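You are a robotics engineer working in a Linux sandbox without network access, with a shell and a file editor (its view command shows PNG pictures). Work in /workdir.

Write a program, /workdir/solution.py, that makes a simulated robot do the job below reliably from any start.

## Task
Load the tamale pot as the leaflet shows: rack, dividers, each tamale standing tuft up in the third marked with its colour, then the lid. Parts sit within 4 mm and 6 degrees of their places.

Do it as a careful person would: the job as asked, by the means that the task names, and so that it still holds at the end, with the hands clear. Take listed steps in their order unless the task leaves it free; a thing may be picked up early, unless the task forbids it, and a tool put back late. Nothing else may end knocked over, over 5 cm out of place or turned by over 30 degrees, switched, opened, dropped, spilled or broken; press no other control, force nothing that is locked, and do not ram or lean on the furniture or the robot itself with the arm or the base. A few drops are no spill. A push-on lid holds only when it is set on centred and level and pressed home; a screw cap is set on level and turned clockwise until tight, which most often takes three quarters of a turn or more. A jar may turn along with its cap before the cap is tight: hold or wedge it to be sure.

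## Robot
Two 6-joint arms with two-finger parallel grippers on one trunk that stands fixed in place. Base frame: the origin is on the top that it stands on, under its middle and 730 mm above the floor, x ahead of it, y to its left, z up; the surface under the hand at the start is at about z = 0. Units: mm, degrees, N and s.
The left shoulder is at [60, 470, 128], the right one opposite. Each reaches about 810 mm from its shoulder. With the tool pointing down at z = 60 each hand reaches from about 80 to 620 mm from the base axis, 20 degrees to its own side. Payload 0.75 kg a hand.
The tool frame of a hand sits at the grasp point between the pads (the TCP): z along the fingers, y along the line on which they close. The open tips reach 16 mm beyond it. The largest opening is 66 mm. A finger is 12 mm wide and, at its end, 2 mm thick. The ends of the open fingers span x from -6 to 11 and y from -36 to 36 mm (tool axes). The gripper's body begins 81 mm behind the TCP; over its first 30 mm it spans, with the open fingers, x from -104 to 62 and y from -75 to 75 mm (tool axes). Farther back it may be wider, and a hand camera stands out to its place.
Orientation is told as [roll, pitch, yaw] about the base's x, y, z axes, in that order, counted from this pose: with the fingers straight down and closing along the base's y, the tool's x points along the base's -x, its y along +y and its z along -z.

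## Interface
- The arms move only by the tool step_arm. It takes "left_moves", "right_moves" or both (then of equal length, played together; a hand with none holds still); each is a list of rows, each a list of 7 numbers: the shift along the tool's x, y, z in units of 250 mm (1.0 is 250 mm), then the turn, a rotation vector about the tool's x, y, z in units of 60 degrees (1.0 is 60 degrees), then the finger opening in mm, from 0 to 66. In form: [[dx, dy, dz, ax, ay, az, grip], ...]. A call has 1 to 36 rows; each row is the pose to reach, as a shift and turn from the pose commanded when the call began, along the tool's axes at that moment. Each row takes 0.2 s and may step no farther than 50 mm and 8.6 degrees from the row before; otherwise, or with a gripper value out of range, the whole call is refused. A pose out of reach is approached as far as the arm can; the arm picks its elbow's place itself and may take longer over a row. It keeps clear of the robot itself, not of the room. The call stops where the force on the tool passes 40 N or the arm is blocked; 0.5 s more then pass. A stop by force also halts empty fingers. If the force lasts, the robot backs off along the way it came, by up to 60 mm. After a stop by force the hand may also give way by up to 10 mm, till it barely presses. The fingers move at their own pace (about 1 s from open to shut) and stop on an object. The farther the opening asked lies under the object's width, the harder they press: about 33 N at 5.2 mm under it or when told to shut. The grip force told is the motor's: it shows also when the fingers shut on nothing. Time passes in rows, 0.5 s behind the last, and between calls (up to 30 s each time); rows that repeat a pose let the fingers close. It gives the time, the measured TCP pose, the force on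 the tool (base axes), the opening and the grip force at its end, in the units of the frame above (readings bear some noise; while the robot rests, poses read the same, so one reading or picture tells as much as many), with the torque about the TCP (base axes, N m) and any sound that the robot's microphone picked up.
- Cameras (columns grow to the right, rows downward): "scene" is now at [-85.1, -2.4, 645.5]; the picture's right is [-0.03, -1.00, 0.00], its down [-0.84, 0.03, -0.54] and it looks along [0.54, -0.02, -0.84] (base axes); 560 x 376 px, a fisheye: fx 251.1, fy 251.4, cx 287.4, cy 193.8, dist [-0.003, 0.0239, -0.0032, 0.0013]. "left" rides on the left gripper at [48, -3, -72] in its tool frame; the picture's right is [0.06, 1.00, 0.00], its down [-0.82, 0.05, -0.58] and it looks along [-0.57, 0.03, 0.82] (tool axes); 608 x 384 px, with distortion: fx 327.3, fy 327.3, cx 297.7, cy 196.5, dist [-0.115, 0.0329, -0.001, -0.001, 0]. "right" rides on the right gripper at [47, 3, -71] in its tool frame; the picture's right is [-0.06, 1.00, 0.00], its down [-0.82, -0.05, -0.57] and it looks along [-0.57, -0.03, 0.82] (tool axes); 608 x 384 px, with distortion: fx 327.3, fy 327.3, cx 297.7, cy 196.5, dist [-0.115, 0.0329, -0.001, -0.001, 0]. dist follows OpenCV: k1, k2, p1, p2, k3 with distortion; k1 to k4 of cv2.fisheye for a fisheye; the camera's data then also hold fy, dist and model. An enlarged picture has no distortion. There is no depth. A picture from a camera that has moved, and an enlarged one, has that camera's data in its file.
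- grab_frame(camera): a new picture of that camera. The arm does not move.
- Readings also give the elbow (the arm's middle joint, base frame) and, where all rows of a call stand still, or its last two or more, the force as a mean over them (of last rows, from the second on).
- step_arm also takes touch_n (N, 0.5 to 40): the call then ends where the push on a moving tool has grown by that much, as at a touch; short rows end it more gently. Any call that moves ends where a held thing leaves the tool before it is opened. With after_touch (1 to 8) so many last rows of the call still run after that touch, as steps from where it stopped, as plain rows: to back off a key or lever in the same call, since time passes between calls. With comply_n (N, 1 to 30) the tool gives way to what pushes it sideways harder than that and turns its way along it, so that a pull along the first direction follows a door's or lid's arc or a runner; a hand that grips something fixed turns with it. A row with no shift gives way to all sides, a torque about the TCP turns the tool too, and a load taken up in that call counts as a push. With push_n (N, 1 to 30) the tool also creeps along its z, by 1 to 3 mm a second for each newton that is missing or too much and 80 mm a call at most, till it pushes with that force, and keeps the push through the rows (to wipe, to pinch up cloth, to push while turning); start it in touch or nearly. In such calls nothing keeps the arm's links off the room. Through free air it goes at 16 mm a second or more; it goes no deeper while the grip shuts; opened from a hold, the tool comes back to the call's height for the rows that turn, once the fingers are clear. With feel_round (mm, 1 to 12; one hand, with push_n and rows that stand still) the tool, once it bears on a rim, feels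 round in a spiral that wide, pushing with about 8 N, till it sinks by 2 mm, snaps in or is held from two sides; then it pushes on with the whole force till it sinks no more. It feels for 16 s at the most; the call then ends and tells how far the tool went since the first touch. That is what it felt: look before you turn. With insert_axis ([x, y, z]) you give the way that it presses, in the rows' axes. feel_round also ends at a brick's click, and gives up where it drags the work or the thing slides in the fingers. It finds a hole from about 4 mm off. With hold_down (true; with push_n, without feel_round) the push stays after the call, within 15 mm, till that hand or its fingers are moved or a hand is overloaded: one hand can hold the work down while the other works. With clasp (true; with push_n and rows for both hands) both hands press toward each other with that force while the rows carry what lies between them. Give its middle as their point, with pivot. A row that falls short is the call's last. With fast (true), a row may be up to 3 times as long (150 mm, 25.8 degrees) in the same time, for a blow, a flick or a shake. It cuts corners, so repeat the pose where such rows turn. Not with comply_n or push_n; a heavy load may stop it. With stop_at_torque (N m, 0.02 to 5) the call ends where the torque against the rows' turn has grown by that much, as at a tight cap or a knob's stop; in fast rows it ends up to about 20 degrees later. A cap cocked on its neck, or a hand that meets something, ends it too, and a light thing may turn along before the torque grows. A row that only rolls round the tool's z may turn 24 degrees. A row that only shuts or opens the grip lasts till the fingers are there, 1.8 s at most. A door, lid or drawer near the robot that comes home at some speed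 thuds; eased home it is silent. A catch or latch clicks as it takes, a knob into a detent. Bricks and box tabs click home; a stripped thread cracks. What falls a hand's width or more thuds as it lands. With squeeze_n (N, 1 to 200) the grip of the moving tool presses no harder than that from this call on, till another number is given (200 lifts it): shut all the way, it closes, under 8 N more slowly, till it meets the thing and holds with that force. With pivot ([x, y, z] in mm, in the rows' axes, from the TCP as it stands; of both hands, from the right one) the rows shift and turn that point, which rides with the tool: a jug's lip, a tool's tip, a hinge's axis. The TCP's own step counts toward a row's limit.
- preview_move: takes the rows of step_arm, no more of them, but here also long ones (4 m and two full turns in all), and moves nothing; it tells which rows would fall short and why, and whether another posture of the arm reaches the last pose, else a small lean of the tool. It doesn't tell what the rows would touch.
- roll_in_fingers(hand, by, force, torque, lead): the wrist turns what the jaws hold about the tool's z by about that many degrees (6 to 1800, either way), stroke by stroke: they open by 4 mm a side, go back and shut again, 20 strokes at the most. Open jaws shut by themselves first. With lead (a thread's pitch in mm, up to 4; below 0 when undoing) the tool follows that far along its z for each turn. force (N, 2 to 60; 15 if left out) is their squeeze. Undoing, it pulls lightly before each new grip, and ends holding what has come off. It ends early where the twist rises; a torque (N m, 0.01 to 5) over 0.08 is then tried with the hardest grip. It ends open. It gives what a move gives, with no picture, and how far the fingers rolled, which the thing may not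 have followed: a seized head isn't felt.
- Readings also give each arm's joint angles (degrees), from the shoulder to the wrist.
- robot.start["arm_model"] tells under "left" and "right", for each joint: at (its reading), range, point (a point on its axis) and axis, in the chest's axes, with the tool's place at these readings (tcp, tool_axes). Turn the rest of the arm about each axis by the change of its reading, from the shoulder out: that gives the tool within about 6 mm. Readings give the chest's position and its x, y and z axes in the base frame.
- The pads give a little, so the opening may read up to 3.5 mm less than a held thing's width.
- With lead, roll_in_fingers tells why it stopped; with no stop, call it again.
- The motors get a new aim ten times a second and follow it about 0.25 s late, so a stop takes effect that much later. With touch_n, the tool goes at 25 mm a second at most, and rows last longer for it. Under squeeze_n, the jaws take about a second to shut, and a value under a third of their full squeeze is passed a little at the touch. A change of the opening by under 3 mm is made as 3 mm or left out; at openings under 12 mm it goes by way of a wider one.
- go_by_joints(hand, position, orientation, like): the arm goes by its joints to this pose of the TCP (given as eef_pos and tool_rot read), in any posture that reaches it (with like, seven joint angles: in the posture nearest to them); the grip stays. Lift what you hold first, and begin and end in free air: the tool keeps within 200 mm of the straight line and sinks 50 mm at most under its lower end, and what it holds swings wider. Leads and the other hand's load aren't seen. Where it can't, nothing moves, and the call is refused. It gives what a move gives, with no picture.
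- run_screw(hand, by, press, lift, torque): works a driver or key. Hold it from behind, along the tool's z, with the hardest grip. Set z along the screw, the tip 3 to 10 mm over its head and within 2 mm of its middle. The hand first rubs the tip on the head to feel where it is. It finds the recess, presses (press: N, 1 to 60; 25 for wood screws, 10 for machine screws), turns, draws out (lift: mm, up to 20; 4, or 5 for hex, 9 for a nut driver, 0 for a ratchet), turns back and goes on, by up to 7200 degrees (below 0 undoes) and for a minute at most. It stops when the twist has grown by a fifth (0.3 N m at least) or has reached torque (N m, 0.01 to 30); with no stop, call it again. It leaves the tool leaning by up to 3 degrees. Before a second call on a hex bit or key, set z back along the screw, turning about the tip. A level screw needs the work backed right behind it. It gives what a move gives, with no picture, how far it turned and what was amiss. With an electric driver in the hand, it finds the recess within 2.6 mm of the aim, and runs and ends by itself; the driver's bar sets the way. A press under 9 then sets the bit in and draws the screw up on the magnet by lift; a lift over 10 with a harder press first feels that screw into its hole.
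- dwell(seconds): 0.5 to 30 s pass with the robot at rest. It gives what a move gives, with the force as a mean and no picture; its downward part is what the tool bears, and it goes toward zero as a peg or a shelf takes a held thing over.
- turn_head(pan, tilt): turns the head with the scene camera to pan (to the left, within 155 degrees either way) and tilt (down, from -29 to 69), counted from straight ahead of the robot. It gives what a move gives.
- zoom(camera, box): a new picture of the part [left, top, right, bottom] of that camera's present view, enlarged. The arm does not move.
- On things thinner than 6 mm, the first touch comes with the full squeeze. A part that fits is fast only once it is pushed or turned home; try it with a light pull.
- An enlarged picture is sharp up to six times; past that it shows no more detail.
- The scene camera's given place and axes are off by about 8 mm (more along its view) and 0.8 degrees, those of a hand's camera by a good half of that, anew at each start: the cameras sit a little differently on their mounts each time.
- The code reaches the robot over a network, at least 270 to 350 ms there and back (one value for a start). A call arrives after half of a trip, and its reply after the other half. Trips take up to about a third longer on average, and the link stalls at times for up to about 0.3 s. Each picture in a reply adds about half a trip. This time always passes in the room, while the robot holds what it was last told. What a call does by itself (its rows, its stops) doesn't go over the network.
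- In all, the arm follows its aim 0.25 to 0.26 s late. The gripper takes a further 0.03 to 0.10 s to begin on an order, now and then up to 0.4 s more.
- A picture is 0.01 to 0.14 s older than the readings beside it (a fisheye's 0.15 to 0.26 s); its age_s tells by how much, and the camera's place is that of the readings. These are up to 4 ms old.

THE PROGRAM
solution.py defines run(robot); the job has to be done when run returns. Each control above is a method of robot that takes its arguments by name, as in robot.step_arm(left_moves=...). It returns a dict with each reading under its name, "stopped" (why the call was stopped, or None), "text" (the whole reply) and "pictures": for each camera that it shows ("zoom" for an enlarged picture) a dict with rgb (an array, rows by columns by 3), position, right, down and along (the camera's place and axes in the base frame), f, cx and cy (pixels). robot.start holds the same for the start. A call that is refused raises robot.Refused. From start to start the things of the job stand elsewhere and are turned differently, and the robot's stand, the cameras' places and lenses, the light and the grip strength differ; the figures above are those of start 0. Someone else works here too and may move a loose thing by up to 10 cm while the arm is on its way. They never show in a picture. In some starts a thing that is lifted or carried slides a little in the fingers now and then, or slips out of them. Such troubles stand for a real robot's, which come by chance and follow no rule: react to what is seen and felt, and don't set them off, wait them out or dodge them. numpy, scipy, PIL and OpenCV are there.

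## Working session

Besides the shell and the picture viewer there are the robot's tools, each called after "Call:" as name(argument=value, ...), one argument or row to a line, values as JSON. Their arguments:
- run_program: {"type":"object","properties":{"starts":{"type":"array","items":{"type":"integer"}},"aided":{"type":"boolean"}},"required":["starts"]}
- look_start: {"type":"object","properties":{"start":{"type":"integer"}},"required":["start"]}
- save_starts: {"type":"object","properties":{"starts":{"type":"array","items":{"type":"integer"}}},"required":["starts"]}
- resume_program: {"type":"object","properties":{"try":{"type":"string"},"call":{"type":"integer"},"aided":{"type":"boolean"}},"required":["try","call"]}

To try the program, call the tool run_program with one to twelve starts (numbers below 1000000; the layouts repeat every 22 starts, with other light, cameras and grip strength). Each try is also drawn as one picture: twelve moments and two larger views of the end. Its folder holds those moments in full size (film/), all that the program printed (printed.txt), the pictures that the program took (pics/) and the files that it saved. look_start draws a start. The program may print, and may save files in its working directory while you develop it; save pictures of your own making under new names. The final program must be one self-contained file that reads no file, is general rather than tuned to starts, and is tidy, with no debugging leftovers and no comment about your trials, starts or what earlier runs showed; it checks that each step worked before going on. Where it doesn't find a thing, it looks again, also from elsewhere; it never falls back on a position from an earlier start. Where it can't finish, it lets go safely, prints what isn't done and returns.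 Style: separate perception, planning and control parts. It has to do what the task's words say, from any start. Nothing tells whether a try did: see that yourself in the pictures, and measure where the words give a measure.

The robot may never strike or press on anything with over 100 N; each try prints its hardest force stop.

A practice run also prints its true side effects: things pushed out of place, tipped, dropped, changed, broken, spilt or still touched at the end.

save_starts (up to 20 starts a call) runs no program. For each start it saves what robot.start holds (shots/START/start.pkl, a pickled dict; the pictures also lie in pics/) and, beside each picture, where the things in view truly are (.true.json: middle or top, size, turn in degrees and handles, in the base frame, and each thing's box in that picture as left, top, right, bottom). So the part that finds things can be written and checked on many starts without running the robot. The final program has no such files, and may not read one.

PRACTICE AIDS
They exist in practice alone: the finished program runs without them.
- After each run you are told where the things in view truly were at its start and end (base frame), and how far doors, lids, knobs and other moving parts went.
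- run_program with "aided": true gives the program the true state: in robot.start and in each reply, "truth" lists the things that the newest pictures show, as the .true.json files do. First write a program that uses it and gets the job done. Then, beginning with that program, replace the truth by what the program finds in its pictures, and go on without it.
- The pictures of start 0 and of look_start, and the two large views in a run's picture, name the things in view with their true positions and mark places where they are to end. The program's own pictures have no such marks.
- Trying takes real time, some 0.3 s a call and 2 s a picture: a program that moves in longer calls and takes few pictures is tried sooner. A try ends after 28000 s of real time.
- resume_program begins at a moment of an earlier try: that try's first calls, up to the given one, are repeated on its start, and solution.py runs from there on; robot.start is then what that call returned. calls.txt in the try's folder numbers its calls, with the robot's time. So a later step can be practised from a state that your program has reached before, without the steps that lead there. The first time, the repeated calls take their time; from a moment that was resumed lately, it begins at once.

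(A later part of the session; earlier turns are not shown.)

```bash
cd /workdir && cat src/00_head.py src/10_geom.py src/20_view.py
```

```text
"""Load the tamale pot: rack, three dividers, nine tamales, lid.

The file has five parts: geometry, perception, planning, control and the job.
Lengths are in mm and angles in degrees; a pose is a 4 x 4 matrix in the base frame.
"""
import contextlib
import copy
import itertools
from dataclasses import dataclass, field, replace
from functools import cached_property, partial

import cv2
import numpy as np
from scipy import ndimage
from scipy.optimize import least_squares
from scipy.spatial import cKDTree
from scipy.spatial.transform import Rotation

# Sizes of the parts. A part's frame stands on its underside, with z up. The x axis of the pot
# points away from the pink mark, at a rail; that of the rack points at a notch.
HANDS = {"left": 1, "right": -1}
COLOURS = ("pink", "red", "green")
THIRDS = (0.0, 120.0, 240.0)
BOARD_SIZE, BOARD_TOP = (360.0, 780.0), 9.0
POT_INNER, POT_OUTER, POT_HEIGHT, POT_FLOOR, RAIL_HEIGHT = 90.0, 94.0, 142.0, 2.5, 110.5
MARK_INSIDE, MARK_OUTSIDE = (89.55, 25.9, 115.2, 138.8), (92.35, 14.0, 104.8, 133.0)    # radius, half angle, from, to
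MARK_LEVEL = 127.0
RACK_RADIUS, RACK_DECK, RACK_HEIGHT, HUB_RADIUS = 88.0, 26.0, 108.0, 16.0
HOLE_RINGS, HOLE_SPAN, HOLE_LEVEL = ((30.0, 2), (46.0, 4), (61.0, 5), (76.0, 6)), 104.0, 24.8
DIVIDER_LENGTH, DIVIDER_HEIGHT, DIVIDER_THICKNESS = 83.0, 98.0, 2.0
TAMALE_PROFILE = np.array([(0, 15.9), (3, 17.8), (8, 19.1), (35, 19.6), (48, 19.4), (58, 17.6), (66, 15.6),
                           (71, 13.2), (76, 9.1), (82, 8.7), (100, 11.7)])    # height, radius
TAMALE_BANDS = ((35.6, 41.1, 20.4), (75.9, 81.9, 8.9))                        # from, to, radius
TAMALE_HEIGHT, TAMALE_RADIUS, TUFT_TOP = 100.0, 19.5, (10.8, 100.3)
LID_RADIUS, LID_HEIGHT, KNOB_RADIUS, KNOB_LOW = 95.0, 43.0, 15.0, 29.0
LID_RIM, KNOB_TOP, KNOB_FOOT = (94.8, 8.0), (13.3, 42.5), (15.0, 29.0)    # radius, height
STAND_HEIGHT, LID_SKIRT = 18.0, 7.0
DIVIDER_SEAT, TAMALE_SEATS = 47.0, ((66.3, -37.0), (66.3, 37.0), (39.5, 0.0))    # radius, angle from the mark
FINGERTIP, PINCH = 17.0, 10.0    # how far beyond the TCP the fingers end, and where they pinch
TABLE = ((-130.0, 680.0), (-620.0, 620.0))    # the range of x and of y in which parts are sought


class Trouble(Exception):
    """A step did not work out."""


# ======================================================================================
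# Geometry
# ======================================================================================

inv = np.linalg.inv
FINGERS_DOWN = np.diag([-1.0, 1.0, -1.0])
UP = np.array([0.0, 0.0, 1.0])


def norm(v):
    return np.linalg.norm(v, axis=-1)


def unit(v):
    return v / np.maximum(norm(v), 1e-9)[..., None]


def wrap(angle, period=360.0):
    return (angle + period / 2) % period - period / 2


def polar(radius, angle, z=0.0):
    a = np.radians(angle)
    return np.stack(np.broadcast_arrays(radius * np.cos(a), radius * np.sin(a), z), axis=-1)


def bearing(v):
    return np.degrees(np.arctan2(v[..., 1], v[..., 0]))


def grid(*axes):
    """All combinations of the given values, one to a row."""
    return np.stack(np.meshgrid(*axes, indexing="ij"), axis=-1).reshape(-1, len(axes)).astype(float)


def shift(x, y=None, z=None):
    offset = np.asarray(x, float) if y is None else np.stack(np.broadcast_arrays(x, y, z), axis=-1)
    pose = np.tile(np.eye(4), offset.shape[:-1] + (1, 1))
    pose[..., :3, 3] = offset
    return pose


def turn(axis, angle):
    a = np.radians(np.asarray(angle, float))
    i, j = {"x": (1, 2), "y": (2, 0), "z": (0, 1)}[axis]
    pose = np.tile(np.eye(4), a.shape + (1, 1))
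    pose[..., i, i] = pose[..., j, j] = np.cos(a)
    pose[..., j, i] = np.sin(a)
    pose[..., i, j] = -np.sin(a)
    return pose


def make_pose(rotation, position=(0, 0, 0)):
    pose = shift(position)
    pose[..., :3, :3] = rotation
    return pose


def upright(position, yaw=0.0):
    return shift(position) @ turn("z", yaw)


def pointing(heading, lean, spin=0.0):
    """Tool orientation: fingers down, their tips swung by `lean` towards `heading`."""
    return turn("z", heading) @ turn("y", -np.asarray(lean)) @ turn("z", spin) @ make_pose(FINGERS_DOWN)


def from_step(step):
    """The pose of a shift and a rotation vector."""
    return make_pose(Rotation.from_rotvec(step[..., 3:], degrees=True).as_matrix(), step[..., :3])


def to_step(pose):
    return np.concatenate([pose[..., :3, 3], Rotation.from_matrix(pose[..., :3, :3]).as_rotvec(degrees=True)], -1)


def apply(pose, points):
    return np.asarray(points, float) @ np.swapaxes(pose[..., :3, :3], -1, -2) + (
        pose[..., None, :3, 3] if pose.ndim > 2 else pose[:3, 3])


def place_of(pose):
    return pose[..., :3, 3]


def yaw_of(pose):
    return bearing(pose[..., :3, 0])


def tilt_of(pose):
    return np.degrees(np.arccos(np.clip(pose[..., 2, 2], -1, 1)))


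def blend(first, last, shares):
    """Poses on the straight way from one pose to another."""
    return first @ from_step(np.outer(shares, to_step(inv(first) @ last)))


@dataclass
class Solid:
    """A box with two half widths, or a tube with an outer and an inner radius, between two heights."""
    pose: np.ndarray
    low: float
    high: float
    halves: tuple = None
    outer: float = None
    inner: float = -np.inf

    @cached_property
    def bounds(self):
        x, y = self.halves or (self.outer, self.outer)
        corners = apply(self.pose, grid([-x, x], [-y, y], [self.low, self.high]))
        return corners.min(0), corners.max(0)

    def distance(self, points):
        x, y, z = apply(inv(self.pose), points).T
        sides = np.abs([x, y]).T - self.halves if self.halves else \
            np.maximum(np.hypot(x, y) - self.outer, self.inner - np.hypot(x, y))
        excess = np.column_stack([sides, np.maximum(z - self.high, self.low - z)])
        return norm(np.maximum(excess, 0)) + np.minimum(excess.max(-1), 0)


def clearance(solids, middles, radii, far=30.0):
    """For each row of spheres, its distance from the nearest solid, told up to `far`."""
    low, high = (middles - radii[:, None]).min(1) - far, (middles + radii[:, None]).max(1) + far
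    gaps = np.full(len(middles), far)
    for solid in solids:
        near = (low < solid.bounds[1]).all(-1) & (high > solid.bounds[0]).all(-1)
        if near.any():
            distances = solid.distance(middles[near].reshape(-1, 3)).reshape(-1, len(radii)) - radii
            gaps[near] = np.minimum(gaps[near], distances.min(-1))
    return gaps


class Chain:
    """Kinematics of one arm. Joints: waist, shoulder, elbow, forearm roll, wrist, tool roll."""

    USED = [0, 1, 3, 4, 5, 6]

    def __init__(self, model, chest):
        at, points, axes, self.limits = (np.array(model[key], float)[self.USED]
                                         for key in ("at", "point", "axis", "range"))
        shoulder, elbow, wrist, tcp = points[1], points[2], points[4], np.array(model["tcp"])
        self.shoulder = self.read_shoulder = shoulder + chest
        self.offsets = np.zeros(6)
        self.upper, self.fore, self.tool = norm(elbow - shoulder), norm(wrist - elbow), norm(tcp - wrist)
        self.signs = np.sign([axes[0][2], 1, 1, axes[3] @ (wrist - elbow), 1, axes[5] @ (tcp - wrist)])
        ahead = polar(1.0, self.signs[0] * at[0])
        self.crook = np.degrees(np.arctan2((elbow - shoulder) @ ahead, (elbow - shoulder)[2])) - at[1]
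        self.flange = np.eye(4)
        roll = bearing(self.pose(at)[:3, :3].T @ model["tool_axes"][0])
        self.flange = turn("z", 90 * round(roll / 90))

    def corrected(self, offsets, displacement):
        """The true arm, whose joints and shoulder differ from their readings by so much."""
        chain = copy.copy(self)
        chain.offsets, chain.shoulder, chain.limits = offsets, self.shoulder + displacement, self.limits + offsets[:, None]
        return chain

    def as_read(self, joints):
        """The tool pose that the robot tells at these true joint angles."""
        return shift(self.read_shoulder - self.shoulder) @ self.pose(joints - self.offsets)

    def links(self, joints):
        """The elbow's place, the wrist's place and the tool's pose."""
        q = np.moveaxis(joints * self.signs, -1, 0)
        waist = turn("z", q[0])
        forearm = waist @ turn("y", q[1] + q[2])
        elbow = self.shoulder + self.upper * (waist @ turn("y", q[1] + self.crook))[..., :3, 2]
        wrist = elbow + self.fore * forearm[..., :3, 2]
        tool = forearm @ turn("z", q[3]) @ turn("y", q[4]) @ turn("z", q[5]) @ self.flange
        tool[..., :3, 3] = wrist + self.tool * tool[..., :3, 2]
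        return elbow, wrist, tool

    def pose(self, joints):
        return self.links(joints)[2]

    def joints(self, pose):
        """The elbow-up joint angles for a tool pose; out of reach, the arm is stretched."""
        span = place_of(pose) - self.tool * pose[..., :3, 2] - self.shoulder
        length, waist = norm(span), bearing(span)

        def corner(a, b, opposite):
            return np.degrees(np.arccos(np.clip((a * a + b * b - opposite ** 2) / (2 * a * b), -1, 1)))

        upper = np.degrees(np.arccos(span[..., 2] / length)) - corner(self.upper, length, self.fore)
        fore = upper + 180 - corner(self.upper, self.fore, length)
        rest = turn("y", -fore) @ turn("z", -waist) @ pose @ self.flange.T
        roll, spin = bearing(rest[..., :3, 2]), bearing(rest[..., 2, :3] * [-1, 1, 1])
        shoulder = upper - self.crook
        return np.stack([waist, shoulder, fore - shoulder, roll, tilt_of(rest), spin], -1) * self.signs

    def slack(self, joints):
        """Degrees left to the nearest joint limit, to a stretched elbow or to a straight wrist."""
        to_limit = np.minimum(joints - self.limits[:, 0], self.limits[:, 1] - joints).min(-1) - 5
        return np.minimum(to_limit, np.minimum(joints[..., 2] - self.crook - 22, joints[..., 4] - 15))


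# ======================================================================================
# Perception: pictures, and fitting a model to them
# ======================================================================================

# Ranges of hue and of saturation, each as: begins, is full from, is full to, ends.
DYES = {"pink": ((-40, -30, -4, 3), (0.3, 0.45, 0.85, 1.1)),
        "red": ((-4, 2, 14, 20), (0.5, 0.68, 1.0, 1.1)),
        "green": ((70, 82, 135, 150), (0.25, 0.45, 1.0, 1.1))}
HUSKS = {"pink": ((2, 10, 25, 31), (0.12, 0.25, 0.6, 0.72)),
         "red": ((16, 21, 30, 35), (0.5, 0.62, 0.9, 1.1)),
         "green": ((42, 49, 75, 90), (0.25, 0.42, 0.85, 1.1))}
STRAW = ((26, 33, 56, 66), (0.15, 0.25, 0.65, 0.8))
WOOD = ((20, 27, 46, 54), (0.2, 0.32, 0.75, 0.9))


def told_pose(picture):
    axes = np.column_stack([picture["right"], picture["down"], picture["along"]])
    return make_pose(Rotation.from_matrix(axes).as_matrix(), picture["position"])


class View:
    """A picture with its lens and the pose of its camera (x right, y down, z ahead)."""

    def __init__(self, camera, picture):
        self.camera, self.pose, self.told = camera, told_pose(picture), told_pose(picture)
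        self.rgb = picture["rgb"].astype(np.float32)
        self.size = np.array(self.rgb.shape[1::-1])
        self.focal = np.array([picture["f"], picture.get("fy", picture["f"])])
        self.centre = np.array([picture["cx"], picture["cy"]])
        self.lens, self.dist = picture.get("model"), picture.get("dist")
        self.hidden, self.screens = np.zeros(self.rgb.shape[:2], np.uint8), []

    def hide(self, points):
        """Leave out what lies behind the outline of some points."""
        outline = cv2.convexHull(self.project(points).round().astype(np.int32))
        cv2.fillConvexPoly(self.hidden, outline, 1)
        cv2.polylines(self.hidden, [outline], True, 1, 9)

    def paint(self, image, middles, radii, value):
        """Fill the outlines of spheres in an image of this picture's size."""
        for middle, radius in zip(middles, radii):
            cv2.circle(image, self.project(middle).round().astype(int), int(min(radius * self.scale(middle), 1e3)), value, -1)

    @cached_property
    def hsv(self):
        return np.moveaxis(cv2.cvtColor(smooth(self.rgb, 0.7) + 1, cv2.COLOR_RGB2HSV), -1, 0)

    @cached_property
    def log(self):
        return np.log(smooth(self.rgb, 0.6) + 12)

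    @cached_property
    def dyes(self):
        """For each colour, how well every pixel fits a pot mark or a tamale's band."""
        return {colour: self.tinted(*DYES[colour]) for colour in COLOURS}

    @cached_property
    def straw(self):
        return self.tinted(*STRAW)

    def tinted(self, hues, saturations):
        """How well every pixel fits a range of hues and one of saturations, both with soft ends."""
        hue, saturation, value = self.hsv
        middle = (hues[0] + hues[-1]) / 2
        fit = np.interp(wrap(hue - middle) + middle, hues, [0, 1, 1, 0]) * np.interp(saturation, saturations, [0, 1, 1, 0])
        return (fit * ramp(value, 10, 22)).astype(np.float32)

    def project(self, points):
        """Pixels of points in the base frame; far off the picture for what lies behind the camera."""
        x, y, z = np.moveaxis((points - place_of(self.pose)) @ self.pose[:3, :3], -1, 0)
        if self.lens == "fisheye":
            r = np.hypot(x, y) + 1e-9
            angle = np.arctan2(r, z)
            scale = angle * np.polyval([*self.dist[::-1], 1], angle ** 2) / r
            x, y = x * scale, y * scale
        else:
            x, y = x / np.maximum(z, 1e-3), y / np.maximum(z, 1e-3)
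            if self.lens is not None:
                k1, k2, p1, p2, k3 = self.dist
                r2 = np.minimum(x * x + y * y, 4.0)
                scale = np.polyval([k3, k2, k1, 1], r2)
                x, y = (x * scale + 2 * p1 * x * y + p2 * (r2 + 2 * x * x),
                        y * scale + 2 * p2 * x * y + p1 * (r2 + 2 * y * y))
        return np.clip(np.stack([x, y], -1) * self.focal + self.centre, -1e4, 1e4)

    def shows(self, pixels, border=1):
        return ((pixels >= border) & (pixels <= self.size - 1 - border)).all(-1) & (sample(self.hidden, pixels) == 0)

    def sees(self, points):
        """Whether points lie in the picture and none of the screening solids stands before them."""
        seen = self.shows(self.project(points), 3)
        if self.screens and seen.any():
            steps = np.arange(2.0, min(norm(points - place_of(self.pose)).min(), 130.0), 3.0)
            rays = points[seen, None] + steps[:, None] * self.towards(points[seen])[:, None]
            seen[seen] = clearance(self.screens, rays, np.zeros(len(steps)), 1.0) >= 1.0
        return seen

    def towards(self, points):
        return unit(place_of(self.pose) - points)

    def scale(self, point):
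        """Pixels to the millimetre at a point."""
        across = unit(np.cross(self.towards(point), self.pose[:3, 1]))
        return norm(self.project(point + across) - self.project(point))


def sample(image, pixels, outside=0.0):
    """Interpolated values of an image at an array of pixel positions."""
    flat = pixels.reshape(-1, 2).astype(np.float32)
    padded = np.resize(flat, (-(-max(len(flat), 1) // 1024), 1024, 2))
    values = cv2.remap(image, padded, None, cv2.INTER_LINEAR, borderValue=(outside,) * 4)
    return values.reshape(-1, *image.shape[2:])[:len(flat)].reshape(pixels.shape[:-1] + image.shape[2:])


def smooth(image, sigma):
    return cv2.GaussianBlur(image, (0, 0), sigma)


def ramp(value, low, high):
    return np.clip((value - low) / (high - low), 0, 1)


def evidence(view, image, poses, points):
    """For each pose, the mean of an image at the model's points."""
    return sample(image, view.project(apply(poses, points))).mean(-1)


def ranked(found, least):
    """Of pairs of a score and a pose, the poses that reach a least score, the best first."""
    return [pose for score, pose in sorted(found, key=lambda entry: -entry[0]) if score > least]


class Plan:
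    """A square in the xy plane of a frame, cut into cells, onto which pictures are laid for searching."""

    def __init__(self, frame, half, cell):
        self.frame, self.cell = frame, cell
        self.axis = cell * np.arange(-int(half / cell), int(half / cell) + 1)
        self.points = apply(frame, grid(self.axis, self.axis, [0])).reshape(len(self.axis), -1, 3)

    def lay(self, view, image, height=0.0):
        return sample(image, view.project(self.points + height * self.frame[:3, 2]))

    def gather(self, layer, offsets):
        """For each cell, the mean of a layer at the given offsets from it."""
        steps = np.round(offsets[:, :2] / self.cell).astype(int)
        half = np.abs(steps).max()
        kernel = np.zeros((2 * half + 1,) * 2, np.float32)
        np.add.at(kernel, tuple((steps + half).T), 1 / len(steps))
        return cv2.filter2D(layer.astype(np.float32), -1, kernel, borderType=cv2.BORDER_CONSTANT)

    def best(self, score, radius):
        """The highest score within a radius of the middle, and the frame shifted to that cell."""
        score = np.where(np.hypot(self.axis[:, None], self.axis) <= radius, score, -np.inf)
        i, j = np.unravel_index(score.argmax(), score.shape)
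        return score[i, j], self.frame @ shift(self.axis[i], self.axis[j], 0)


@dataclass
class Matches:
    """Model points, the pixels where they were seen, and the directions in which that was measured."""
    view: View
    points: np.ndarray
    pixels: np.ndarray
    normals: np.ndarray
    sought: int

    def only(self, keep):
        return Matches(self.view, self.points[keep], self.pixels[keep], self.normals[keep], self.sought)

    def misses(self, pose):
        return ((self.view.project(apply(pose, self.points)) - self.pixels) * self.normals).sum(-1)


def match_edges(view, pose, image, points, along, outward, reach, least, signed=True, twin=None):
    """Look across a model's edges for the place where the image falls off outwards.

    `along` and `outward` are directions at the points, `reach` is in pixels and `least` is the
    smallest slope that counts. Unless `signed`, a rise counts like a fall. `twin` is the way to a
    second edge that runs close beside a straight one.
    """
    pixels, ahead, beyond = (view.project(apply(pose, points + d)) for d in (0, 0.3 * along, 0.3 * outward))
    normals = unit(ahead - pixels)[:, ::-1] * [1, -1]
    normals *= np.sign(((beyond - pixels) * normals).sum(-1))[:, None]
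    steps = np.arange(-reach - 1, reach + 1.1, 0.5)
    profile = sample(image, pixels[:, None] + steps[:, None] * normals[:, None])
    slope = -ndimage.gaussian_filter1d(profile, 2.0, axis=1, order=1, mode="nearest") * 2
    if not signed:
        slope = norm(slope) if slope.ndim == 3 else np.abs(slope)
    if twin is not None:
        apart = ((view.project(apply(pose, points + twin)) - pixels) * normals).sum(-1).mean()
        slope = slope + 0.8 * ndimage.shift(slope, (0, -2 * apart), order=1, mode="nearest")
    at = (slope * (1 - 0.4 * (steps / steps[-1]) ** 2))[:, 1:-1].argmax(1) + 1
    before, top, after = (slope[np.arange(len(at)), at + k] for k in (-1, 0, 1))
    bend = np.minimum(before - 2 * top + after, -1e-6)
    offset = steps[at] + 0.25 * (before - after) / bend
    found = pixels + offset[:, None] * normals
    seen = view.sees(apply(pose, points))
    keep = (top > least) & (np.abs(offset - steps[at]) < 1) & view.shows(found, 3) & seen
    return Matches(view, points, found, normals, seen.sum()).only(keep)


@dataclass
class Fit:
    """A fitted pose, how many matches support it, and their share of all that were sought."""
    pose: np.ndarray
    information: np.ndarray
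    support: int = 0
    share: float = 0.0


def fit_pose(views, match, guess, spread, about, rough):
    """Fit a pose to pictures; `match(view, pose, reach)` gives a list of Matches.

    `spread` tells how far the guess may be off along its own axes and in turns about the model's
    point `about`. The search for matches begins `rough` mm wide and narrows down.
    """
    prior = np.diag(1 / np.array(spread, float) ** 2)
    before, after = guess @ shift(about), shift(-np.array(about))
    scales = [view.scale(place_of(before)) for view in views]
    step = np.zeros(6)
    for width in rough * np.array([1.0, 0.8, 0.55, 0.35, 0.2, 0.1]):
        reaches = [max(width * scale, 3.0) for scale in scales]
        found = [(m, reach) for view, reach in zip(views, reaches) for m in match(view, before @ from_step(step) @ after, reach)]
        sought, found = sum(m.sought for m, _ in found), [(m, reach) for m, reach in found if len(m.points)]
        if not found:
            return Fit(guess, prior)
        widths = np.concatenate([np.full(len(m.points), reach) for m, reach in found])
        for narrowing in (1.0, 0.5, 0.3, 0.2):
            poses = before @ from_step(step + 0.01 * np.eye(7, 6, -1)) @ after
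            misses = np.concatenate([m.misses(poses) for m, _ in found], axis=1)
            misses, slopes, tolerance = misses[0], (misses[1:] - misses[0]) / 0.01, narrowing * widths
            weighted = slopes / (1 + (misses / tolerance) ** 2) ** 1.5 / tolerance ** 2
            information = weighted @ slopes.T + prior
            step = step - np.linalg.solve(information, weighted @ misses + prior @ step)
    support = int((np.abs(misses) < 0.5 * widths).sum())
    return Fit(before @ from_step(step) @ after, information, support, support / sought)
```

```bash
cd /workdir && cat src/22_pot.py src/24_tamale.py
```

```text
# ======================================================================================
# Perception: the pot, and the calibration of cameras and arms on it
# ======================================================================================

def dye_signal(view, colour):
    """An image that falls off at the edges of a mark or a band."""
    weights = {"pink": (0.5, -1.0, 0.5), "red": (0.7, -1.2, 0.3), "green": (-0.9, 1.0, -0.1)}[colour]
    return view.rgb @ np.float32(weights)


def find_pot(view, near, radius, yaws, orders):
    """Search for the three marks. Gives the pot's rough pose and the angle of each colour's third."""
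    plan = Plan(shift(near[0], near[1], BOARD_TOP), radius + POT_OUTER, 3.0)
    layers = {colour: smooth(plan.lay(view, dye, MARK_LEVEL), 1.0) for colour, dye in view.dyes.items()}
    best = (1.3, None, None)
    for yaw, thirds in itertools.product(yaws, orders):
        arcs = [plan.gather(layers[colour], polar(POT_INNER, yaw + angle + np.linspace(-22, 22, 23)))
                for colour, angle in thirds.items()]
        score, pose = plan.best(np.sqrt(np.maximum(arcs, 0)).sum(0), radius)
        if score > best[0]:
            best = (score, pose @ turn("z", yaw), thirds)
    return best[1:]


def mark_outline(middle, radius, half, low, high):
    """Points round a mark, with the directions along its edge and out of it."""
    across, heights = middle + np.linspace(-half + 1.5, half - 1.5, int(half)), np.linspace(low + 2, high - 2, 11)
    parts = []
    for height, sign in ((low, -1), (high, 1)):
        parts.append((polar(radius, across, height), polar(1.0, across + 90), np.tile(sign * UP, (len(across), 1))))
    for sign in (-1, 1):
        angles = np.full(len(heights), middle + sign * half)
        parts.append((polar(radius, angles, heights), np.tile(UP, (len(heights), 1)), polar(sign, angles + 90)))
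    return [np.concatenate(part) for part in zip(*parts)]


def past_pot(points, eye):
    """Whether the pot's wall leaves points in view of an eye above its rim; all in the pot's frame."""
    share = np.clip((POT_HEIGHT - points[..., 2:]) / np.maximum(eye[2] - points[..., 2:], 1.0), 0, 1)
    start, way = points[..., :2], (share * (eye - points))[..., :2]
    nearest = start + way * np.clip(-(start * way).sum(-1) / (norm(way) ** 2 + 1e-6), 0, 1)[..., None]
    return (norm(nearest) > POT_OUTER) | ((norm(start) < POT_OUTER) & (norm(start + way) < POT_INNER - 1)) | (share[..., 0] == 0)


def fit_pot(views, guess, thirds, spread, rough):
    """The pot's pose from the edges of its marks."""

    def match(view, pose, reach):
        eye = place_of(inv(pose) @ view.pose)
        for (colour, middle), size in itertools.product(thirds.items(), (MARK_INSIDE, MARK_OUTSIDE)):
            points, along, outward = mark_outline(middle, *size)
            facing = (unit(points * [1, 1, 0]) * unit(eye - points)).sum(-1)
            seen = (facing < -0.25) & past_pot(points, eye) if size is MARK_INSIDE else facing > 0.25
            m = match_edges(view, pose, dye_signal(view, colour), points[seen], along[seen], outward[seen], reach, 1.5)
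            yield m.only(sample(view.dyes[colour], m.pixels - 3 * m.normals) > 0.4)

    return fit_pose(views, match, guess, spread, (0, 0, MARK_LEVEL), rough)


class Calibration:
    """Errors of the arms' readings and of the cameras' mounts, solved from sightings of the pot."""

    # How large the errors usually are. For an arm: its camera's mount, its joints, its shoulder's place.
    ARM_SPREAD = [3.5, 3.5, 6.5, 0.3, 0.3, 0.3, 1.0, 0.6, 0.6, 3, 2, 3, 3.5, 3.5, 1.5]
    SPREADS = {"scene": [5, 5, 9, 0.5, 0.5, 0.5], "left": ARM_SPREAD, "right": ARM_SPREAD,
               "pot": [30, 30, 0.3, 0.01, 0.01, 10]}
    NOISE = np.diag([0.2, 0.2, 0.2, 0.06, 0.06, 0.06]) ** 2

    def __init__(self, chains, mounts):
        self.chains, self.mounts = chains, mounts
        self.errors = {name: np.zeros(len(spread)) for name, spread in self.SPREADS.items()}
        self.first_pot, self.sightings = np.eye(4), []

    @property
    def pot(self):
        return self.first_pot @ from_step(self.errors["pot"])

    def mount(self, hand):
        return self.mounts[hand] @ from_step(self.errors[hand][:6])

    def true_chain(self, hand):
        return self.chains[hand].corrected(self.errors[hand][6:12], self.errors[hand][12:])

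    def camera_pose(self, camera, told):
        if camera == "scene":
            return told @ from_step(self.errors[camera])
        read, chain = self.chains[camera].joints(told @ inv(self.mounts[camera])), self.true_chain(camera)
        return chain.pose(read + chain.offsets) @ self.mount(camera)

    def add(self, view, fit):
        weight = np.linalg.cholesky(inv(2 * inv(fit.information) + self.NOISE)).T
        self.sightings.append((view.camera, view.told, shift(0, 0, -MARK_LEVEL) @ inv(fit.pose) @ view.pose, weight))
        self.solve()

    def misfits(self):
        marks, misfits = self.pot @ shift(0, 0, MARK_LEVEL), []
        for camera, group in itertools.groupby(self.sightings, key=lambda sighting: sighting[0]):
            _, told, seen, weight = map(np.array, zip(*group))
            misfits.append((weight @ to_step(seen @ inv(self.camera_pose(camera, told)) @ marks)[..., None])[..., 0])
        return np.concatenate(misfits)

    def solve(self):
        spreads = np.concatenate(list(self.SPREADS.values()))
        cuts = np.cumsum([len(spread) for spread in self.SPREADS.values()])[:-1]

        def residuals(scaled):
            self.errors = dict(zip(self.SPREADS, np.split(scaled * spreads, cuts)))
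            misfits = self.misfits()
            return np.concatenate([(misfits / (1 + (norm(misfits)[:, None] / 5) ** 2) ** 0.25).ravel(), scaled])

        start = np.concatenate(list(self.errors.values())) / spreads
        residuals(least_squares(residuals, start, method="lm", ftol=1e-4).x)


# ======================================================================================
# Perception: the board and the tamales
# ======================================================================================

def find_board(view, pot):
    """The board's pose, with x along its short side, from the edges of the wood under the pot."""
    wood, half = smooth(view.tinted(*WOOD), 0.8), np.array(BOARD_SIZE) / 2
    sides = [(turn("z", angle), half[k % 2], half[1 - k % 2]) for k, angle in enumerate((0, 90, 180, 270))]
    points = np.concatenate([apply(side, grid([out], np.linspace(-run + 10, run - 10, 40), [0])) for side, out, run in sides])
    outward = np.repeat([side[:3, 0] for side, _, _ in sides], 40, axis=0)
    plan = Plan(shift(place_of(pot)), 600, 6.0)
    layer, found = plan.lay(view, wood), []
    for yaw in np.arange(-90, 90, 3):
        inner, outer = (plan.gather(layer, apply(turn("z", yaw), points + 12 * sign * outward)) for sign in (-1, 1))
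        found.append((*plan.best(inner - outer, 200), yaw))
    _, place, yaw = max(found, key=lambda entry: entry[0])
    return fit_pose([view], lambda view, pose, reach: [
        match_edges(view, pose, wood, points, np.cross(UP, outward), outward, reach, 0.05)],
        place @ turn("z", yaw), [10, 10, 0.01, 0.01, 0.01, 3], (0, 0, 0), 15).pose


def beyond_board(board, places):
    """How far places lie outside the board's outline; negative on the board."""
    return (np.abs(apply(inv(board), places)[..., :2]) - np.array(BOARD_SIZE) / 2).max(-1)


def beyond_table(places):
    """How far places lie outside that part of the table which the arms reach."""
    return (np.abs(places[..., :2] - np.mean(TABLE, 1)) - np.ptp(TABLE, axis=1) / 2).max(-1)


def ground(board, places):
    return BOARD_TOP * (beyond_board(board, places) < 0)


def widened(image):
    return smooth(cv2.dilate(image, np.ones((3, 3))), 0.8)


def facing(view, poses):
    """Poses of a round thing, turned about its axis so that x points towards the camera."""
    axis = poses[..., :3, 2]
    side = unit(np.cross(axis, place_of(view.pose) - place_of(poses)))
    return make_pose(np.stack([np.cross(side, axis), side, axis], -1), place_of(poses))


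def tamale_radius(height):
    return np.interp(height, *TAMALE_PROFILE.T)


def tamale_rings(heights, half, count):
    height, angle = grid(heights, np.linspace(-half, half, count)).T
    return polar(tamale_radius(height), angle, height)


def tamale_score(view, poses, dye, husk, pot):
    """How well two bands and the husk between them show where these poses would have them."""
    poses, eye = facing(view, poses), place_of(inv(pot) @ view.pose)

    def shown(image, points):
        points = apply(poses, points)
        pixels = view.project(points)
        seen = view.shows(pixels) & past_pot(apply(inv(pot), points), eye)
        return (sample(image, pixels) * seen).sum(-1) / np.maximum(seen.sum(-1), 0.7 * seen.shape[-1])

    waist, neck = (shown(dye, polar(radius, np.linspace(-75, 75, 9), (low + high) / 2)) for low, high, radius in TAMALE_BANDS)
    from_side = ramp((view.towards(place_of(poses)) * poses[..., :3, 0]).sum(-1), 0.3, 0.55)
    stray = from_side * shown(dye, tamale_rings([24, 53, 94], 55, 4))
    return np.cbrt(waist * (0.1 + 0.9 * neck) * shown(husk, tamale_rings([50, 58, 66], 55, 4))) * np.maximum(1 - 2 * stray, 0)


def resting_poses(board, places):
    """Tamales that stand, or lie in any direction, with their lower band over the given places."""
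    band = np.mean(TAMALE_BANDS[0][:2])
    lying = turn("z", np.arange(0, 360, 12)) @ shift(-band, 0, TAMALE_RADIUS) @ turn("y", 90)
    floors = shift(places[:, 0], places[:, 1], ground(board, places))
    return (floors[:, None] @ np.concatenate([[np.eye(4)], lying])).reshape(-1, 4, 4)


def silhouette(view, pose, profile, heights):
    """Points on both outlines of a round thing, with the directions along and out of them."""
    eye = place_of(inv(pose) @ view.pose)
    radius = np.interp(heights, *profile.T)
    flare = (np.interp(heights + 1, *profile.T) - np.interp(heights - 1, *profile.T)) / 2
    cosine = (radius + flare * (eye[2] - heights)) / max(norm(eye[:2]), 1.0)
    heights, radius, flare, cosine = (np.tile(a[np.abs(cosine) < 0.85], 2) for a in (heights, radius, flare, cosine))
    angle = bearing(eye) + np.degrees(np.arccos(cosine)) * np.repeat([-1, 1], len(cosine) // 2)
    points, outward = polar(radius, angle, heights), unit(polar(1.0, angle, -flare))
    return points, unit(np.cross(outward, eye - points)), outward


def fit_tamale(views, guess, spread, rough, colour):
    """A tamale's pose from its outline and the edges of its bands."""

    def match(view, pose, reach):
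        eye = place_of(inv(pose) @ view.pose)
        signal = dye_signal(view, colour) / (view.rgb.mean(-1) + 20)
        for (low, high, radius), sign in itertools.product(TAMALE_BANDS, (-1, 1)):
            angles = bearing(eye) + np.linspace(-65, 65, int(0.7 * radius))
            m = match_edges(view, pose, signal, polar(radius, angles, high if sign > 0 else low), polar(1.0, angles + 90),
                            np.tile(sign * UP, (len(angles), 1)), reach, 0.015)
            yield m.only(sample(view.dyes[colour], m.pixels - 2 * m.normals) > 0.25)
        if unit(eye - TAMALE_HEIGHT * UP)[2] > 0.3:
            angles, blur = np.arange(0, 360, 20.0), 1.5 * view.scale(apply(pose, TAMALE_HEIGHT * UP))
            m = match_edges(view, pose, smooth(view.rgb @ np.float32([0.7, 0.7, -0.8]), blur), polar(TUFT_TOP[0], angles, TUFT_TOP[1]),
                            polar(1.0, angles + 90), polar(1.0, angles), reach + blur, 4 / (blur + 1))
            yield m.only(sample(view.straw, m.pixels - 2 * blur * m.normals) > 0.4)
        heights = np.r_[8:34:3, 45:75:2.5, 85:98:3]
        yield match_edges(view, pose, view.log, *silhouette(view, pose, TAMALE_PROFILE, heights), reach, 0.04, False)

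    return fit_pose(views, match, guess, spread, (0, 0, 50), rough)


def resting_spread(pose):
    return [6, 6, 0.6, 0.3, 0.3, 0.1] if tilt_of(pose) < 45 else [0.6, 6, 6, 8, 1.5, 0.1]


def best_tamales(views, colour, poses, pot, spread, known, most):
    """Of many poses, those that the pictures bear out best, apart from the tamales already known."""
    dyes = [widened(view.dyes[colour]) for view in views]
    husks = [view.tinted(*HUSKS[colour]) for view in views]
    found, fresh, heights = [], known, np.arange(0, TAMALE_HEIGHT, 3)
    while len(found) < most:
        for pose in fresh:
            poses = poses[norm(apply(poses, [[0, 0, 40]]) - apply(pose, [0, 0, 40]))[:, 0] > 30]
            for view, dye in zip(views, dyes):
                view.paint(dye, apply(pose, polar(0.0, 0, heights)), tamale_radius(heights) + 3, 0)
        scores = np.array([tamale_score(view, poses, dye, husk, pot) for view, dye, husk in zip(views, dyes, husks)])
        keep = scores.max(0) > 0.5
        if not keep.any():
            break
        poses, scores = poses[keep], scores[:, keep]
        index = (np.maximum(scores - 0.25, 0) ** 2).sum(0).argmax()
        witnesses = [views[k] for k in np.argsort(-scores[:, index])[:2] if scores[k, index] > 0.5]
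        fresh = [fit_tamale(witnesses, poses[index], spread(poses[index]), 4, colour).pose]
        found += fresh
    return found


def find_tamales(views, colour, pot, board, known, most):
    """The poses of further tamales of one colour that rest on the board or the table."""
    plan, poses = Plan(shift(300, 0, 33), 700, 3.0), []
    allowed = (norm((plan.points - place_of(pot))[..., :2]) > POT_OUTER + 12) & (beyond_table(plan.points) < 0)
    band = polar(TAMALE_BANDS[0][2], np.array([-50, 0, 50]), np.mean(TAMALE_BANDS[0][:2]))
    for view in views:
        dye, husk = widened(view.dyes[colour]), view.tinted(*HUSKS[colour])
        likely = plan.lay(view, dye * (cv2.dilate(husk, np.ones((13, 13))) > 0.5)) > 0.5
        some = resting_poses(board, plan.points[ndimage.maximum_filter(likely, 19) & allowed])
        some = some[evidence(view, dye, facing(view, some), band) > 0.25]
        poses.append(some[tamale_score(view, some, dye, husk, pot) > 0.5])
    return best_tamales(views, colour, np.concatenate(poses), pot, resting_spread, known, most)
```

```bash
cd /workdir && cat src/26_parts.py src/40_shapes.py
```

```text
# ======================================================================================
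# Perception: the rack, the dividers and the lid
# ======================================================================================

HOLES = np.concatenate([polar(radius, third + 60 + HOLE_SPAN / count * (np.arange(count) - (count - 1) / 2), HOLE_LEVEL)
                        for third in THIRDS for radius, count in HOLE_RINGS])


def greyness(view):
    red, _, blue = np.moveaxis(view.log, -1, 0)
    return ramp(view.hsv[1], 0.42, 0.3) * ramp(red - blue, -0.14, -0.06) * ramp(view.hsv[2], 35, 60)


def hole_layer(view, plan):
    """How much darker than its surroundings each cell of the rack's deck is."""
    bright = plan.lay(view, view.log[..., 1].copy(), HOLE_LEVEL)
    disc = cv2.getStructuringElement(cv2.MORPH_ELLIPSE, (2 * int(4.5 / plan.cell) + 1,) * 2)
    dark = np.minimum(cv2.morphologyEx(bright, cv2.MORPH_BLACKHAT, disc), 0.5)
    return smooth(dark, 1.4 / plan.cell) - smooth(dark, 3.5 / plan.cell)


def find_rack(view, guess, radius, yaws):
    """Search for the rack's pattern of holes, in the plane of its deck. Gives a score and a rough pose."""
    plan = Plan(guess, radius + RACK_RADIUS, 1.0)
    layer = smooth(hole_layer(view, plan), 1.0)
    found = [(*plan.best(plan.gather(layer, apply(turn("z", yaw), HOLES)), radius), yaw) for yaw in yaws]
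    score, pose, yaw = max(found, key=lambda entry: entry[0])
    return score, pose @ turn("z", yaw)


def fit_rack(views, guess, spread, rough):
    """The rack's pose from the middles of its holes."""

    def match(view, pose, reach):
        plan = Plan(pose, RACK_RADIUS, 0.5)
        layer, radius = hole_layer(view, plan), min(reach / view.scale(place_of(pose)) + 0.5, 6.0)
        offsets = grid(*[np.arange(-6, 6.1, 0.25)] * 2, [0])
        near = HOLES[:, None] + offsets[norm(offsets) <= radius]
        values = sample(layer, (near[..., 1::-1] - plan.axis[0]) / plan.cell)
        found = near[np.arange(len(HOLES)), values.argmax(1)]
        keep = (values.max(1) > 0.05) & (norm(found - HOLES) < radius - 0.3)
        pixels = view.project(apply(pose, found))
        seen = view.shows(pixels, 6) & view.sees(apply(pose, HOLES + 4 * UP))
        return [Matches(view, HOLES, pixels, np.tile(way, (len(HOLES), 1)), seen.sum()).only(keep & seen) for way in np.eye(2)]

    return fit_pose(views, match, guess, spread, (0, 0, RACK_DECK), rough)


def find_lid(view, guess, radius):
    """Search for a grey disc with a dark knob. Gives a score and a rough pose."""
    plan, angles = Plan(guess, radius + LID_RADIUS, 2.0), np.arange(0, 360, 6)
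    grey, bright = greyness(view), view.log[..., 1].copy()
    disc = np.mean([plan.gather(plan.lay(view, grey, z), polar(r, angles)) for r, z in ((45, 17), (65, 13), (85, 10))], 0)
    knob = plan.lay(view, bright, (KNOB_LOW + LID_HEIGHT) / 2)
    around = plan.gather(knob, polar(34.0, angles)) - plan.gather(knob, polar(*grid([4, 8, 12], angles).T))
    return plan.best(disc * ramp(around, 0.2, 1.2), radius)


def fit_lid(views, guess, spread, rough):
    """The lid's pose from its rim and the outline of its knob."""

    def match(view, pose, reach):
        near = bearing(place_of(inv(pose) @ view.pose))
        for (radius, height), angles, image in (
                (LID_RIM, np.arange(0, 360, 5.0), view.log),
                (KNOB_TOP, near + np.arange(110, 251, 10.0), -view.log[..., 1]),
                (KNOB_FOOT, near + np.r_[-90:-39:10.0, 40:91:10.0], -view.log[..., 1])):
            yield match_edges(view, pose, image, polar(radius, angles, height), polar(1.0, angles + 90),
                              polar(1.0, angles), reach, 0.04, image.ndim == 2)

    return fit_pose(views, match, guess, spread, (0, 0, KNOB_LOW), rough)


def divider_edges(lowest):
    """The top, the two ends and the foot of a divider: points, the direction along, the direction out."""
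    half, ahead = DIVIDER_LENGTH / 2, np.array([1.0, 0, 0])
    across, heights = np.linspace(-half + 5, half - 5, 18), np.linspace(lowest + 6, DIVIDER_HEIGHT - 5, 18)
    return [(grid(across, [0], [DIVIDER_HEIGHT]), ahead, UP), (grid([-half], [0], heights), UP, -ahead),
            (grid([half], [0], heights), UP, ahead), (grid(across, [0], [0]), ahead, -UP)]


def find_dividers(view, board, near, radius):
    """Dividers that stand upright along the board's short side, each as (score, rough pose)."""
    plan = Plan(upright([near[0], near[1], BOARD_TOP], yaw_of(board)), radius, 2.0)
    places = plan.points[beyond_board(board, plan.points) < -20]
    poses = upright(places[view.shows(view.project(places + DIVIDER_HEIGHT * UP))], yaw_of(board))
    slopes = np.concatenate([cv2.Sobel(smooth(view.log, 1.0), -1, *way, scale=1 / 8) for way in ((1, 0), (0, 1))], -1)
    scores = np.ones(len(poses))
    for points, along, _ in divider_edges(STAND_HEIGHT)[:3]:
        pixels = view.project(apply(poses, points))
        way = unit(pixels[:, -1] - pixels[:, 0])[:, None, None]
        down, right = sample(slopes[..., 3:].copy(), pixels), sample(slopes[..., :3].copy(), pixels)
        across, lengthwise = norm(down * way[..., 0] - right * way[..., 1]), norm(right * way[..., 0] + down * way[..., 1])
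        scores = scores * ramp(across - 1.5 * lengthwise, 0.005, 0.05).mean(-1)
        poses, scores = poses[scores > 0.1], scores[scores > 0.1]
    face = grid(np.linspace(-34, 34, 8), [0], np.linspace(30, 90, 7))
    scores, found = np.cbrt(scores) * (0.6 + 0.4 * ramp(evidence(view, greyness(view), poses, face), 0.03, 0.2)), []
    while len(poses):
        found.append((scores.max(), poses[scores.argmax()]))
        apart = (np.abs(apply(inv(found[-1][1]), place_of(poses))[:, :2]) > (DIVIDER_LENGTH, 30)).any(-1)
        poses, scores = poses[apart], scores[apart]
    return found


def fit_divider(views, guess, spread, rough):
    """A divider's pose from its edges."""

    def match(view, pose, reach):
        eye = place_of(inv(pose) @ view.pose)
        for points, along, outward in divider_edges(0):
            through = np.array([0, DIVIDER_THICKNESS * np.sign(eye[1]), 0])
            if (eye - points[0]) @ outward > 0:
                yield match_edges(view, pose, view.log, points - through / 2, along, outward, reach, 0.03, False, through)
            elif abs(eye[1]) > 25:
                yield match_edges(view, pose, view.log, points + through / 2, along, outward, reach, 0.02, False)

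    return fit_pose(views, match, guess, spread, (0, 0, DIVIDER_HEIGHT - 15), rough)


def near_seat(view, kind, place):
    """Poses from which to seek a part that should be at a place in the pot but may sit askew."""
    yield place
    if kind == "rack":
        yield from ranked([find_rack(view, shift(0, 0, height) @ place, 20, np.arange(0, 120, 3))
                           for height in (0, RAIL_HEIGHT - RACK_DECK, POT_HEIGHT - RACK_DECK)], 0.03)
    elif kind == "lid":
        yield from ranked([find_lid(view, shift(0, 0, LID_SKIRT / 2) @ place, 90)], 0.5)
    elif kind == "divider":
        yield from shift(0, 0, np.arange(10, 91, 10)) @ place
    else:
        for radius, tilt in ((8, 0), (0, 10), (0, 20)):
            yield from place @ turn("z", np.arange(0, 360, 60)) @ shift(radius, 0, 0) @ turn("y", tilt)


# The least share and number of matches with which a part counts as seen.
SEEN = {"rack": (0.5, 20), "divider": (0.5, 12), "tamale": (0.38, 18), "lid": (0.5, 20)}


def fit_part(views, part, guesses, spread, rough, screens):
    """The pose near one of the guesses that the pictures bear out best, or None.

    `screens` are solids that may hide the part. A good fit from the first guess ends the search.
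    """
    fit = {"rack": fit_rack, "divider": fit_divider, "lid": fit_lid, "tamale": partial(fit_tamale, colour=part.colour)}[part.kind]
    (share, support), fits = SEEN[part.kind], []
    for view in views:
        view.screens = screens
    for guess in guesses:
        fits.append(fit(views, guess, spread, rough))
        if fits[0].share > share + 0.12 and fits[0].support >= support:
            break
    fits = [found for found in fits if found.share >= share and found.support >= support]
    return max(fits, key=lambda found: found.support * found.share).pose if fits else None


# ======================================================================================
# Planning: the shapes of the station, the parts and the arms
# ======================================================================================

def balls(middles, radius):
    return np.column_stack([middles, np.broadcast_to(radius, len(middles))])


def finger_edges(opening, depths):
    """Points on the long edges of both fingers in the tool frame, as [finger, edge, depth]."""
    half = np.interp(depths, [-62, -50, FINGERTIP], [20, 28, 5.75])
    middle = np.interp(depths, [-50, FINGERTIP], [0, 1.75])
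    thickness = np.clip(1.5 + 0.43 * (15 - depths), 1.5, 29)
    return np.array([[np.column_stack([middle + edge * half, side * (opening / 2 + face * thickness), depths])
                      for edge, face in itertools.product((-1, 1), (0, 1))] for side in (-1, 1)])


def finger_balls(opening):
    edges = finger_edges(opening, np.r_[FINGERTIP:-28:-3.0, -31:-76:-8.0])
    return balls(np.concatenate([edges[:, 1::2].reshape(-1, 3), edges[:, ::2, ::2].reshape(-1, 3)]), 0)


GRIPPER_BALLS = np.concatenate([
    balls(grid([-8, 8], np.linspace(-63, 63, 9), [-88]), 15),          # the rail of the fingers
    balls([(49, 0, -84), (34, 0, -100)], 14),                          # the camera
    balls(grid([-98, -75], [-9, 9], [-122, -112]), 22),                # the bracket opposite
    balls([(-45, 0, -115), (-12, 0, -122)], (22, 32)),
    balls(grid([0], [0], [-150, -175, -200]), 38)])                    # the wrist


def keep_outs(chain):
    """The room round an arm's foot and round the pole's foot into which the robot lets no hand go."""
    return [Solid(shift(chain.read_shoulder * [1, 1, 0]), 0, 86, outer=113), Solid(np.eye(4), 0, 52, outer=56)]


def forearm_balls(chain, joints):
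    elbow, wrist, _ = chain.links(joints)
    return wrist[..., None, :] + np.linspace(0, 0.8, 6)[:, None] * (elbow - wrist)[..., None, :], np.full(6, 36.0)


def arm_clearance(solids, chain, joints, opening, load=None):
    """How far the forearm, the gripper and the spheres of a load in the tool frame stay from the solids."""
    tool, as_read, hand = chain.pose(joints), chain.as_read(joints), [GRIPPER_BALLS, finger_balls(opening)]
    checks = [(solids, tool, group) for group in hand + [load] * (load is not None)]
    checks += [(keep_outs(chain), as_read, group) for group in hand]
    gaps = [clearance(others, apply(poses, group[:, :3]), group[:, 3]) for others, poses, group in checks]
    return np.min([*gaps, clearance(solids, *forearm_balls(chain, joints))], 0)


def robot_solids(shoulders):
    """The table, the camera's pole and the feet of the arms."""
    solids = [Solid(np.eye(4), -100, 0, (2000, 2000)), Solid(np.eye(4), 0, 25, outer=50), Solid(np.eye(4), 0, 700, outer=35)]
    for x, y, _ in shoulders:
        solids += [Solid(shift(x, y, 0), 0, high, outer=radius) for high, radius in ((10, 105), (50, 76), (170, 58))]
        solids.append(Solid(shift(x - 130, y, 0), 0, 75, (80, 50)))
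    return solids


def station_solids(board, pot):
    """The board, the leaflet that leans behind it, and the pot with its handles and rails."""
    leaflet = board @ shift(BOARD_SIZE[0] / 2 + 3, 0, 0) @ turn("y", 19) @ shift(60, 0, 0)
    return [Solid(board, 0, BOARD_TOP, tuple(np.array(BOARD_SIZE) / 2)), Solid(leaflet, 0, 290, (60, 220)),
            Solid(pot, 0, POT_HEIGHT, outer=POT_OUTER, inner=POT_INNER), Solid(pot, 0, POT_FLOOR, outer=POT_OUTER),
            *(Solid(pot @ shift(0, side * 107, 0), 95, 125, (32, 15)) for side in (-1, 1)),
            *(Solid(pot @ upright(polar(87.0, third), third), 0, RAIL_HEIGHT, (3, 5)) for third in THIRDS)]


def stand_solid(pose):
    """The stand of a divider."""
    return Solid(pose, 0, STAND_HEIGHT, (37, 12))


def holds(places, headings, leans):
    """Tool poses whose fingertips pinch at the given places of a part."""
    heading, lean = grid(headings, leans).T
    return (shift(places)[:, None] @ pointing(heading, lean) @ shift(-1, 0, -PINCH)).reshape(-1, 4, 4)


def disc_balls(radius, low, high):
    half = (high - low) / 2
    return balls(np.concatenate([polar(r, np.arange(0, 360, 10), low + half) for r in (radius - half, radius / 2)]), half)


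@dataclass
class Shape:
    """What planning knows of a kind of part, in the part's own frame."""
    solids: list        # each as the arguments of a Solid after its pose
    balls: np.ndarray
    alike: np.ndarray   # turns that leave the part looking the same
    grasps: np.ndarray
    width: float        # where it is grasped
    squeeze: float
    slope: float = 0.12    # how much more than needed the line between the fingers may slope


ANY_TURN = turn("z", np.arange(0, 360, 10))
TAMALE_SOLIDS = [(0, 62, None, TAMALE_RADIUS), (62, 72, None, 16), (72, TAMALE_HEIGHT, None, 11.7)]
TAMALE_BALLS = np.concatenate([balls(grid([0], [0], [20, 35, 50, 64, 88]), (19.5, 19.5, 19.5, 16, 12)),
                               balls(polar(12.0, np.arange(0, 360, 45), 5), 5)])
SHAPES = {
    "rack": Shape([(0, RACK_DECK - 2, None, RACK_RADIUS), (0, RACK_HEIGHT, None, HUB_RADIUS)],
                  disc_balls(RACK_RADIUS, 0, RACK_DECK), turn("z", THIRDS),
                  holds([(0, 0, RACK_HEIGHT - 14)], np.arange(0, 120, 10), np.arange(5, 36, 5)), 2 * HUB_RADIUS, 30),
    "divider": Shape([(0, DIVIDER_HEIGHT, (DIVIDER_LENGTH / 2, DIVIDER_THICKNESS / 2))],
                     balls(grid(np.linspace(-0.5, 0.5, 7) * DIVIDER_LENGTH, [0], np.linspace(0, DIVIDER_HEIGHT, 8)), 1),
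                     turn("z", [0, 180]), holds(grid([-12, 0, 12], [0], [DIVIDER_HEIGHT - 14]), [0], np.arange(-40, 41, 5)),
                     DIVIDER_THICKNESS, 30),
    "tamale": Shape(TAMALE_SOLIDS, TAMALE_BALLS, ANY_TURN, holds([(0, 0, 90)], [0], np.arange(-10, 36, 5)), 21, 6),
    "lid": Shape([(0, 14, None, LID_RADIUS), (0, 22, None, 50), (0, LID_HEIGHT, None, KNOB_RADIUS)],
                 disc_balls(LID_RADIUS, 0, 16), ANY_TURN,
                 holds([(0, 0, KNOB_LOW + 5)], [0], np.arange(0, 36, 5)), 2 * KNOB_RADIUS, 30)}
# A lying tamale is lifted by its body, or pulled along by its tuft.
BY_THE_BODY = replace(SHAPES["tamale"], width=2 * TAMALE_RADIUS, slope=0.4,
                      grasps=holds([(0, 0, 44)], [0], np.r_[-125:-39:5, 40:126:5]) @ shift(0, 0, 3))
BY_THE_TUFT = replace(SHAPES["tamale"], slope=0.6, grasps=holds([(0, 0, 90)], [0], np.r_[-130:-49:10, 50:131:10]))


@dataclass(eq=False)
class Part:
    kind: str
    pose: np.ndarray
    colour: str = None

    @property
    def name(self):
        return f"{self.colour} {self.kind}" if self.colour else self.kind

    @property
    def lies(self):
        return self.kind == "tamale" and tilt_of(self.pose) > 45

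    @property
    def shape(self):
        return BY_THE_BODY if self.lies else SHAPES[self.kind]

    @property
    def middle(self):
        return self.shape.solids[-1][1] / 2 * UP

    @property
    def solids(self):
        return [Solid(self.pose, *size) for size in self.shape.solids]


@dataclass(eq=False)
class Seat:
    """A place in the pot's frame, what belongs there, and the part that is there."""
    kind: str
    pose: np.ndarray
    colour: str = None
    after: tuple = ()    # the seats to be filled before this one
    part: Part = None
    visits: int = 0

    name = Part.name


def leaflet_seats(thirds):
    """The places of the leaflet's steps. In each third the tamale next to the hub comes last."""
    deck = POT_FLOOR + RACK_DECK
    seats = [Seat("rack", shift(0, 0, POT_FLOOR))]
    seats += [Seat("divider", upright(polar(DIVIDER_SEAT, third, deck), third), after=tuple(seats)) for third in THIRDS]
    frame = tuple(seats)
    for colour in COLOURS:
        *outer, inner = (shift(polar(radius, thirds[colour] + angle, deck)) for radius, angle in TAMALE_SEATS)
        seats += [Seat("tamale", pose, colour, frame) for pose in outer]
        seats.append(Seat("tamale", inner, colour, frame + tuple(seats[-2:])))
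    return seats + [Seat("lid", shift(0, 0, POT_HEIGHT - LID_SKIRT), after=tuple(seats))]


def off_seat(part, place):
    """How many millimetres and degrees a part is off its place."""
    error, period = inv(place) @ part.pose, 360 / len(part.shape.alike)
    return norm(apply(error, part.middle) - part.middle), max(tilt_of(error), abs(wrap(yaw_of(error), period)) * (period > 10))


@dataclass
class World:
    """All that is known of the work place."""
    fixed: list
    pot: np.ndarray = None
    thirds: dict = None
    board: np.ndarray = None
    stands: list = field(default_factory=list)
    loose: list = field(default_factory=list)
    seats: list = field(default_factory=list)
    failed: list = field(default_factory=list)    # tool poses at which a grasp came to nothing

    @property
    def parts(self):
        return self.loose + [seat.part for seat in self.seats if seat.part]

    @property
    def open_seats(self):
        return [seat for seat in self.seats if not seat.part and all(other.part for other in seat.after)]

    def solids(self, without=None):
        station = [] if self.board is None else station_solids(self.board, self.pot)
        return (self.fixed + station + list(map(stand_solid, self.stands))
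                + [solid for part in self.parts if part is not without for solid in part.solids])

    def in_pot(self, pose):
        return norm(place_of(inv(self.pot) @ pose)[..., :2]) < POT_OUTER

    def missing(self, name):
        """How many parts of a name are neither in their seats nor known to be elsewhere."""
        return sum(seat.name == name for seat in self.seats) - sum(part.name == name for part in self.parts)

    def move_pot(self, pose):
        for part in self.parts:
            if self.in_pot(part.pose):
                part.pose = pose @ inv(self.pot) @ part.pose
        self.pot = pose
```

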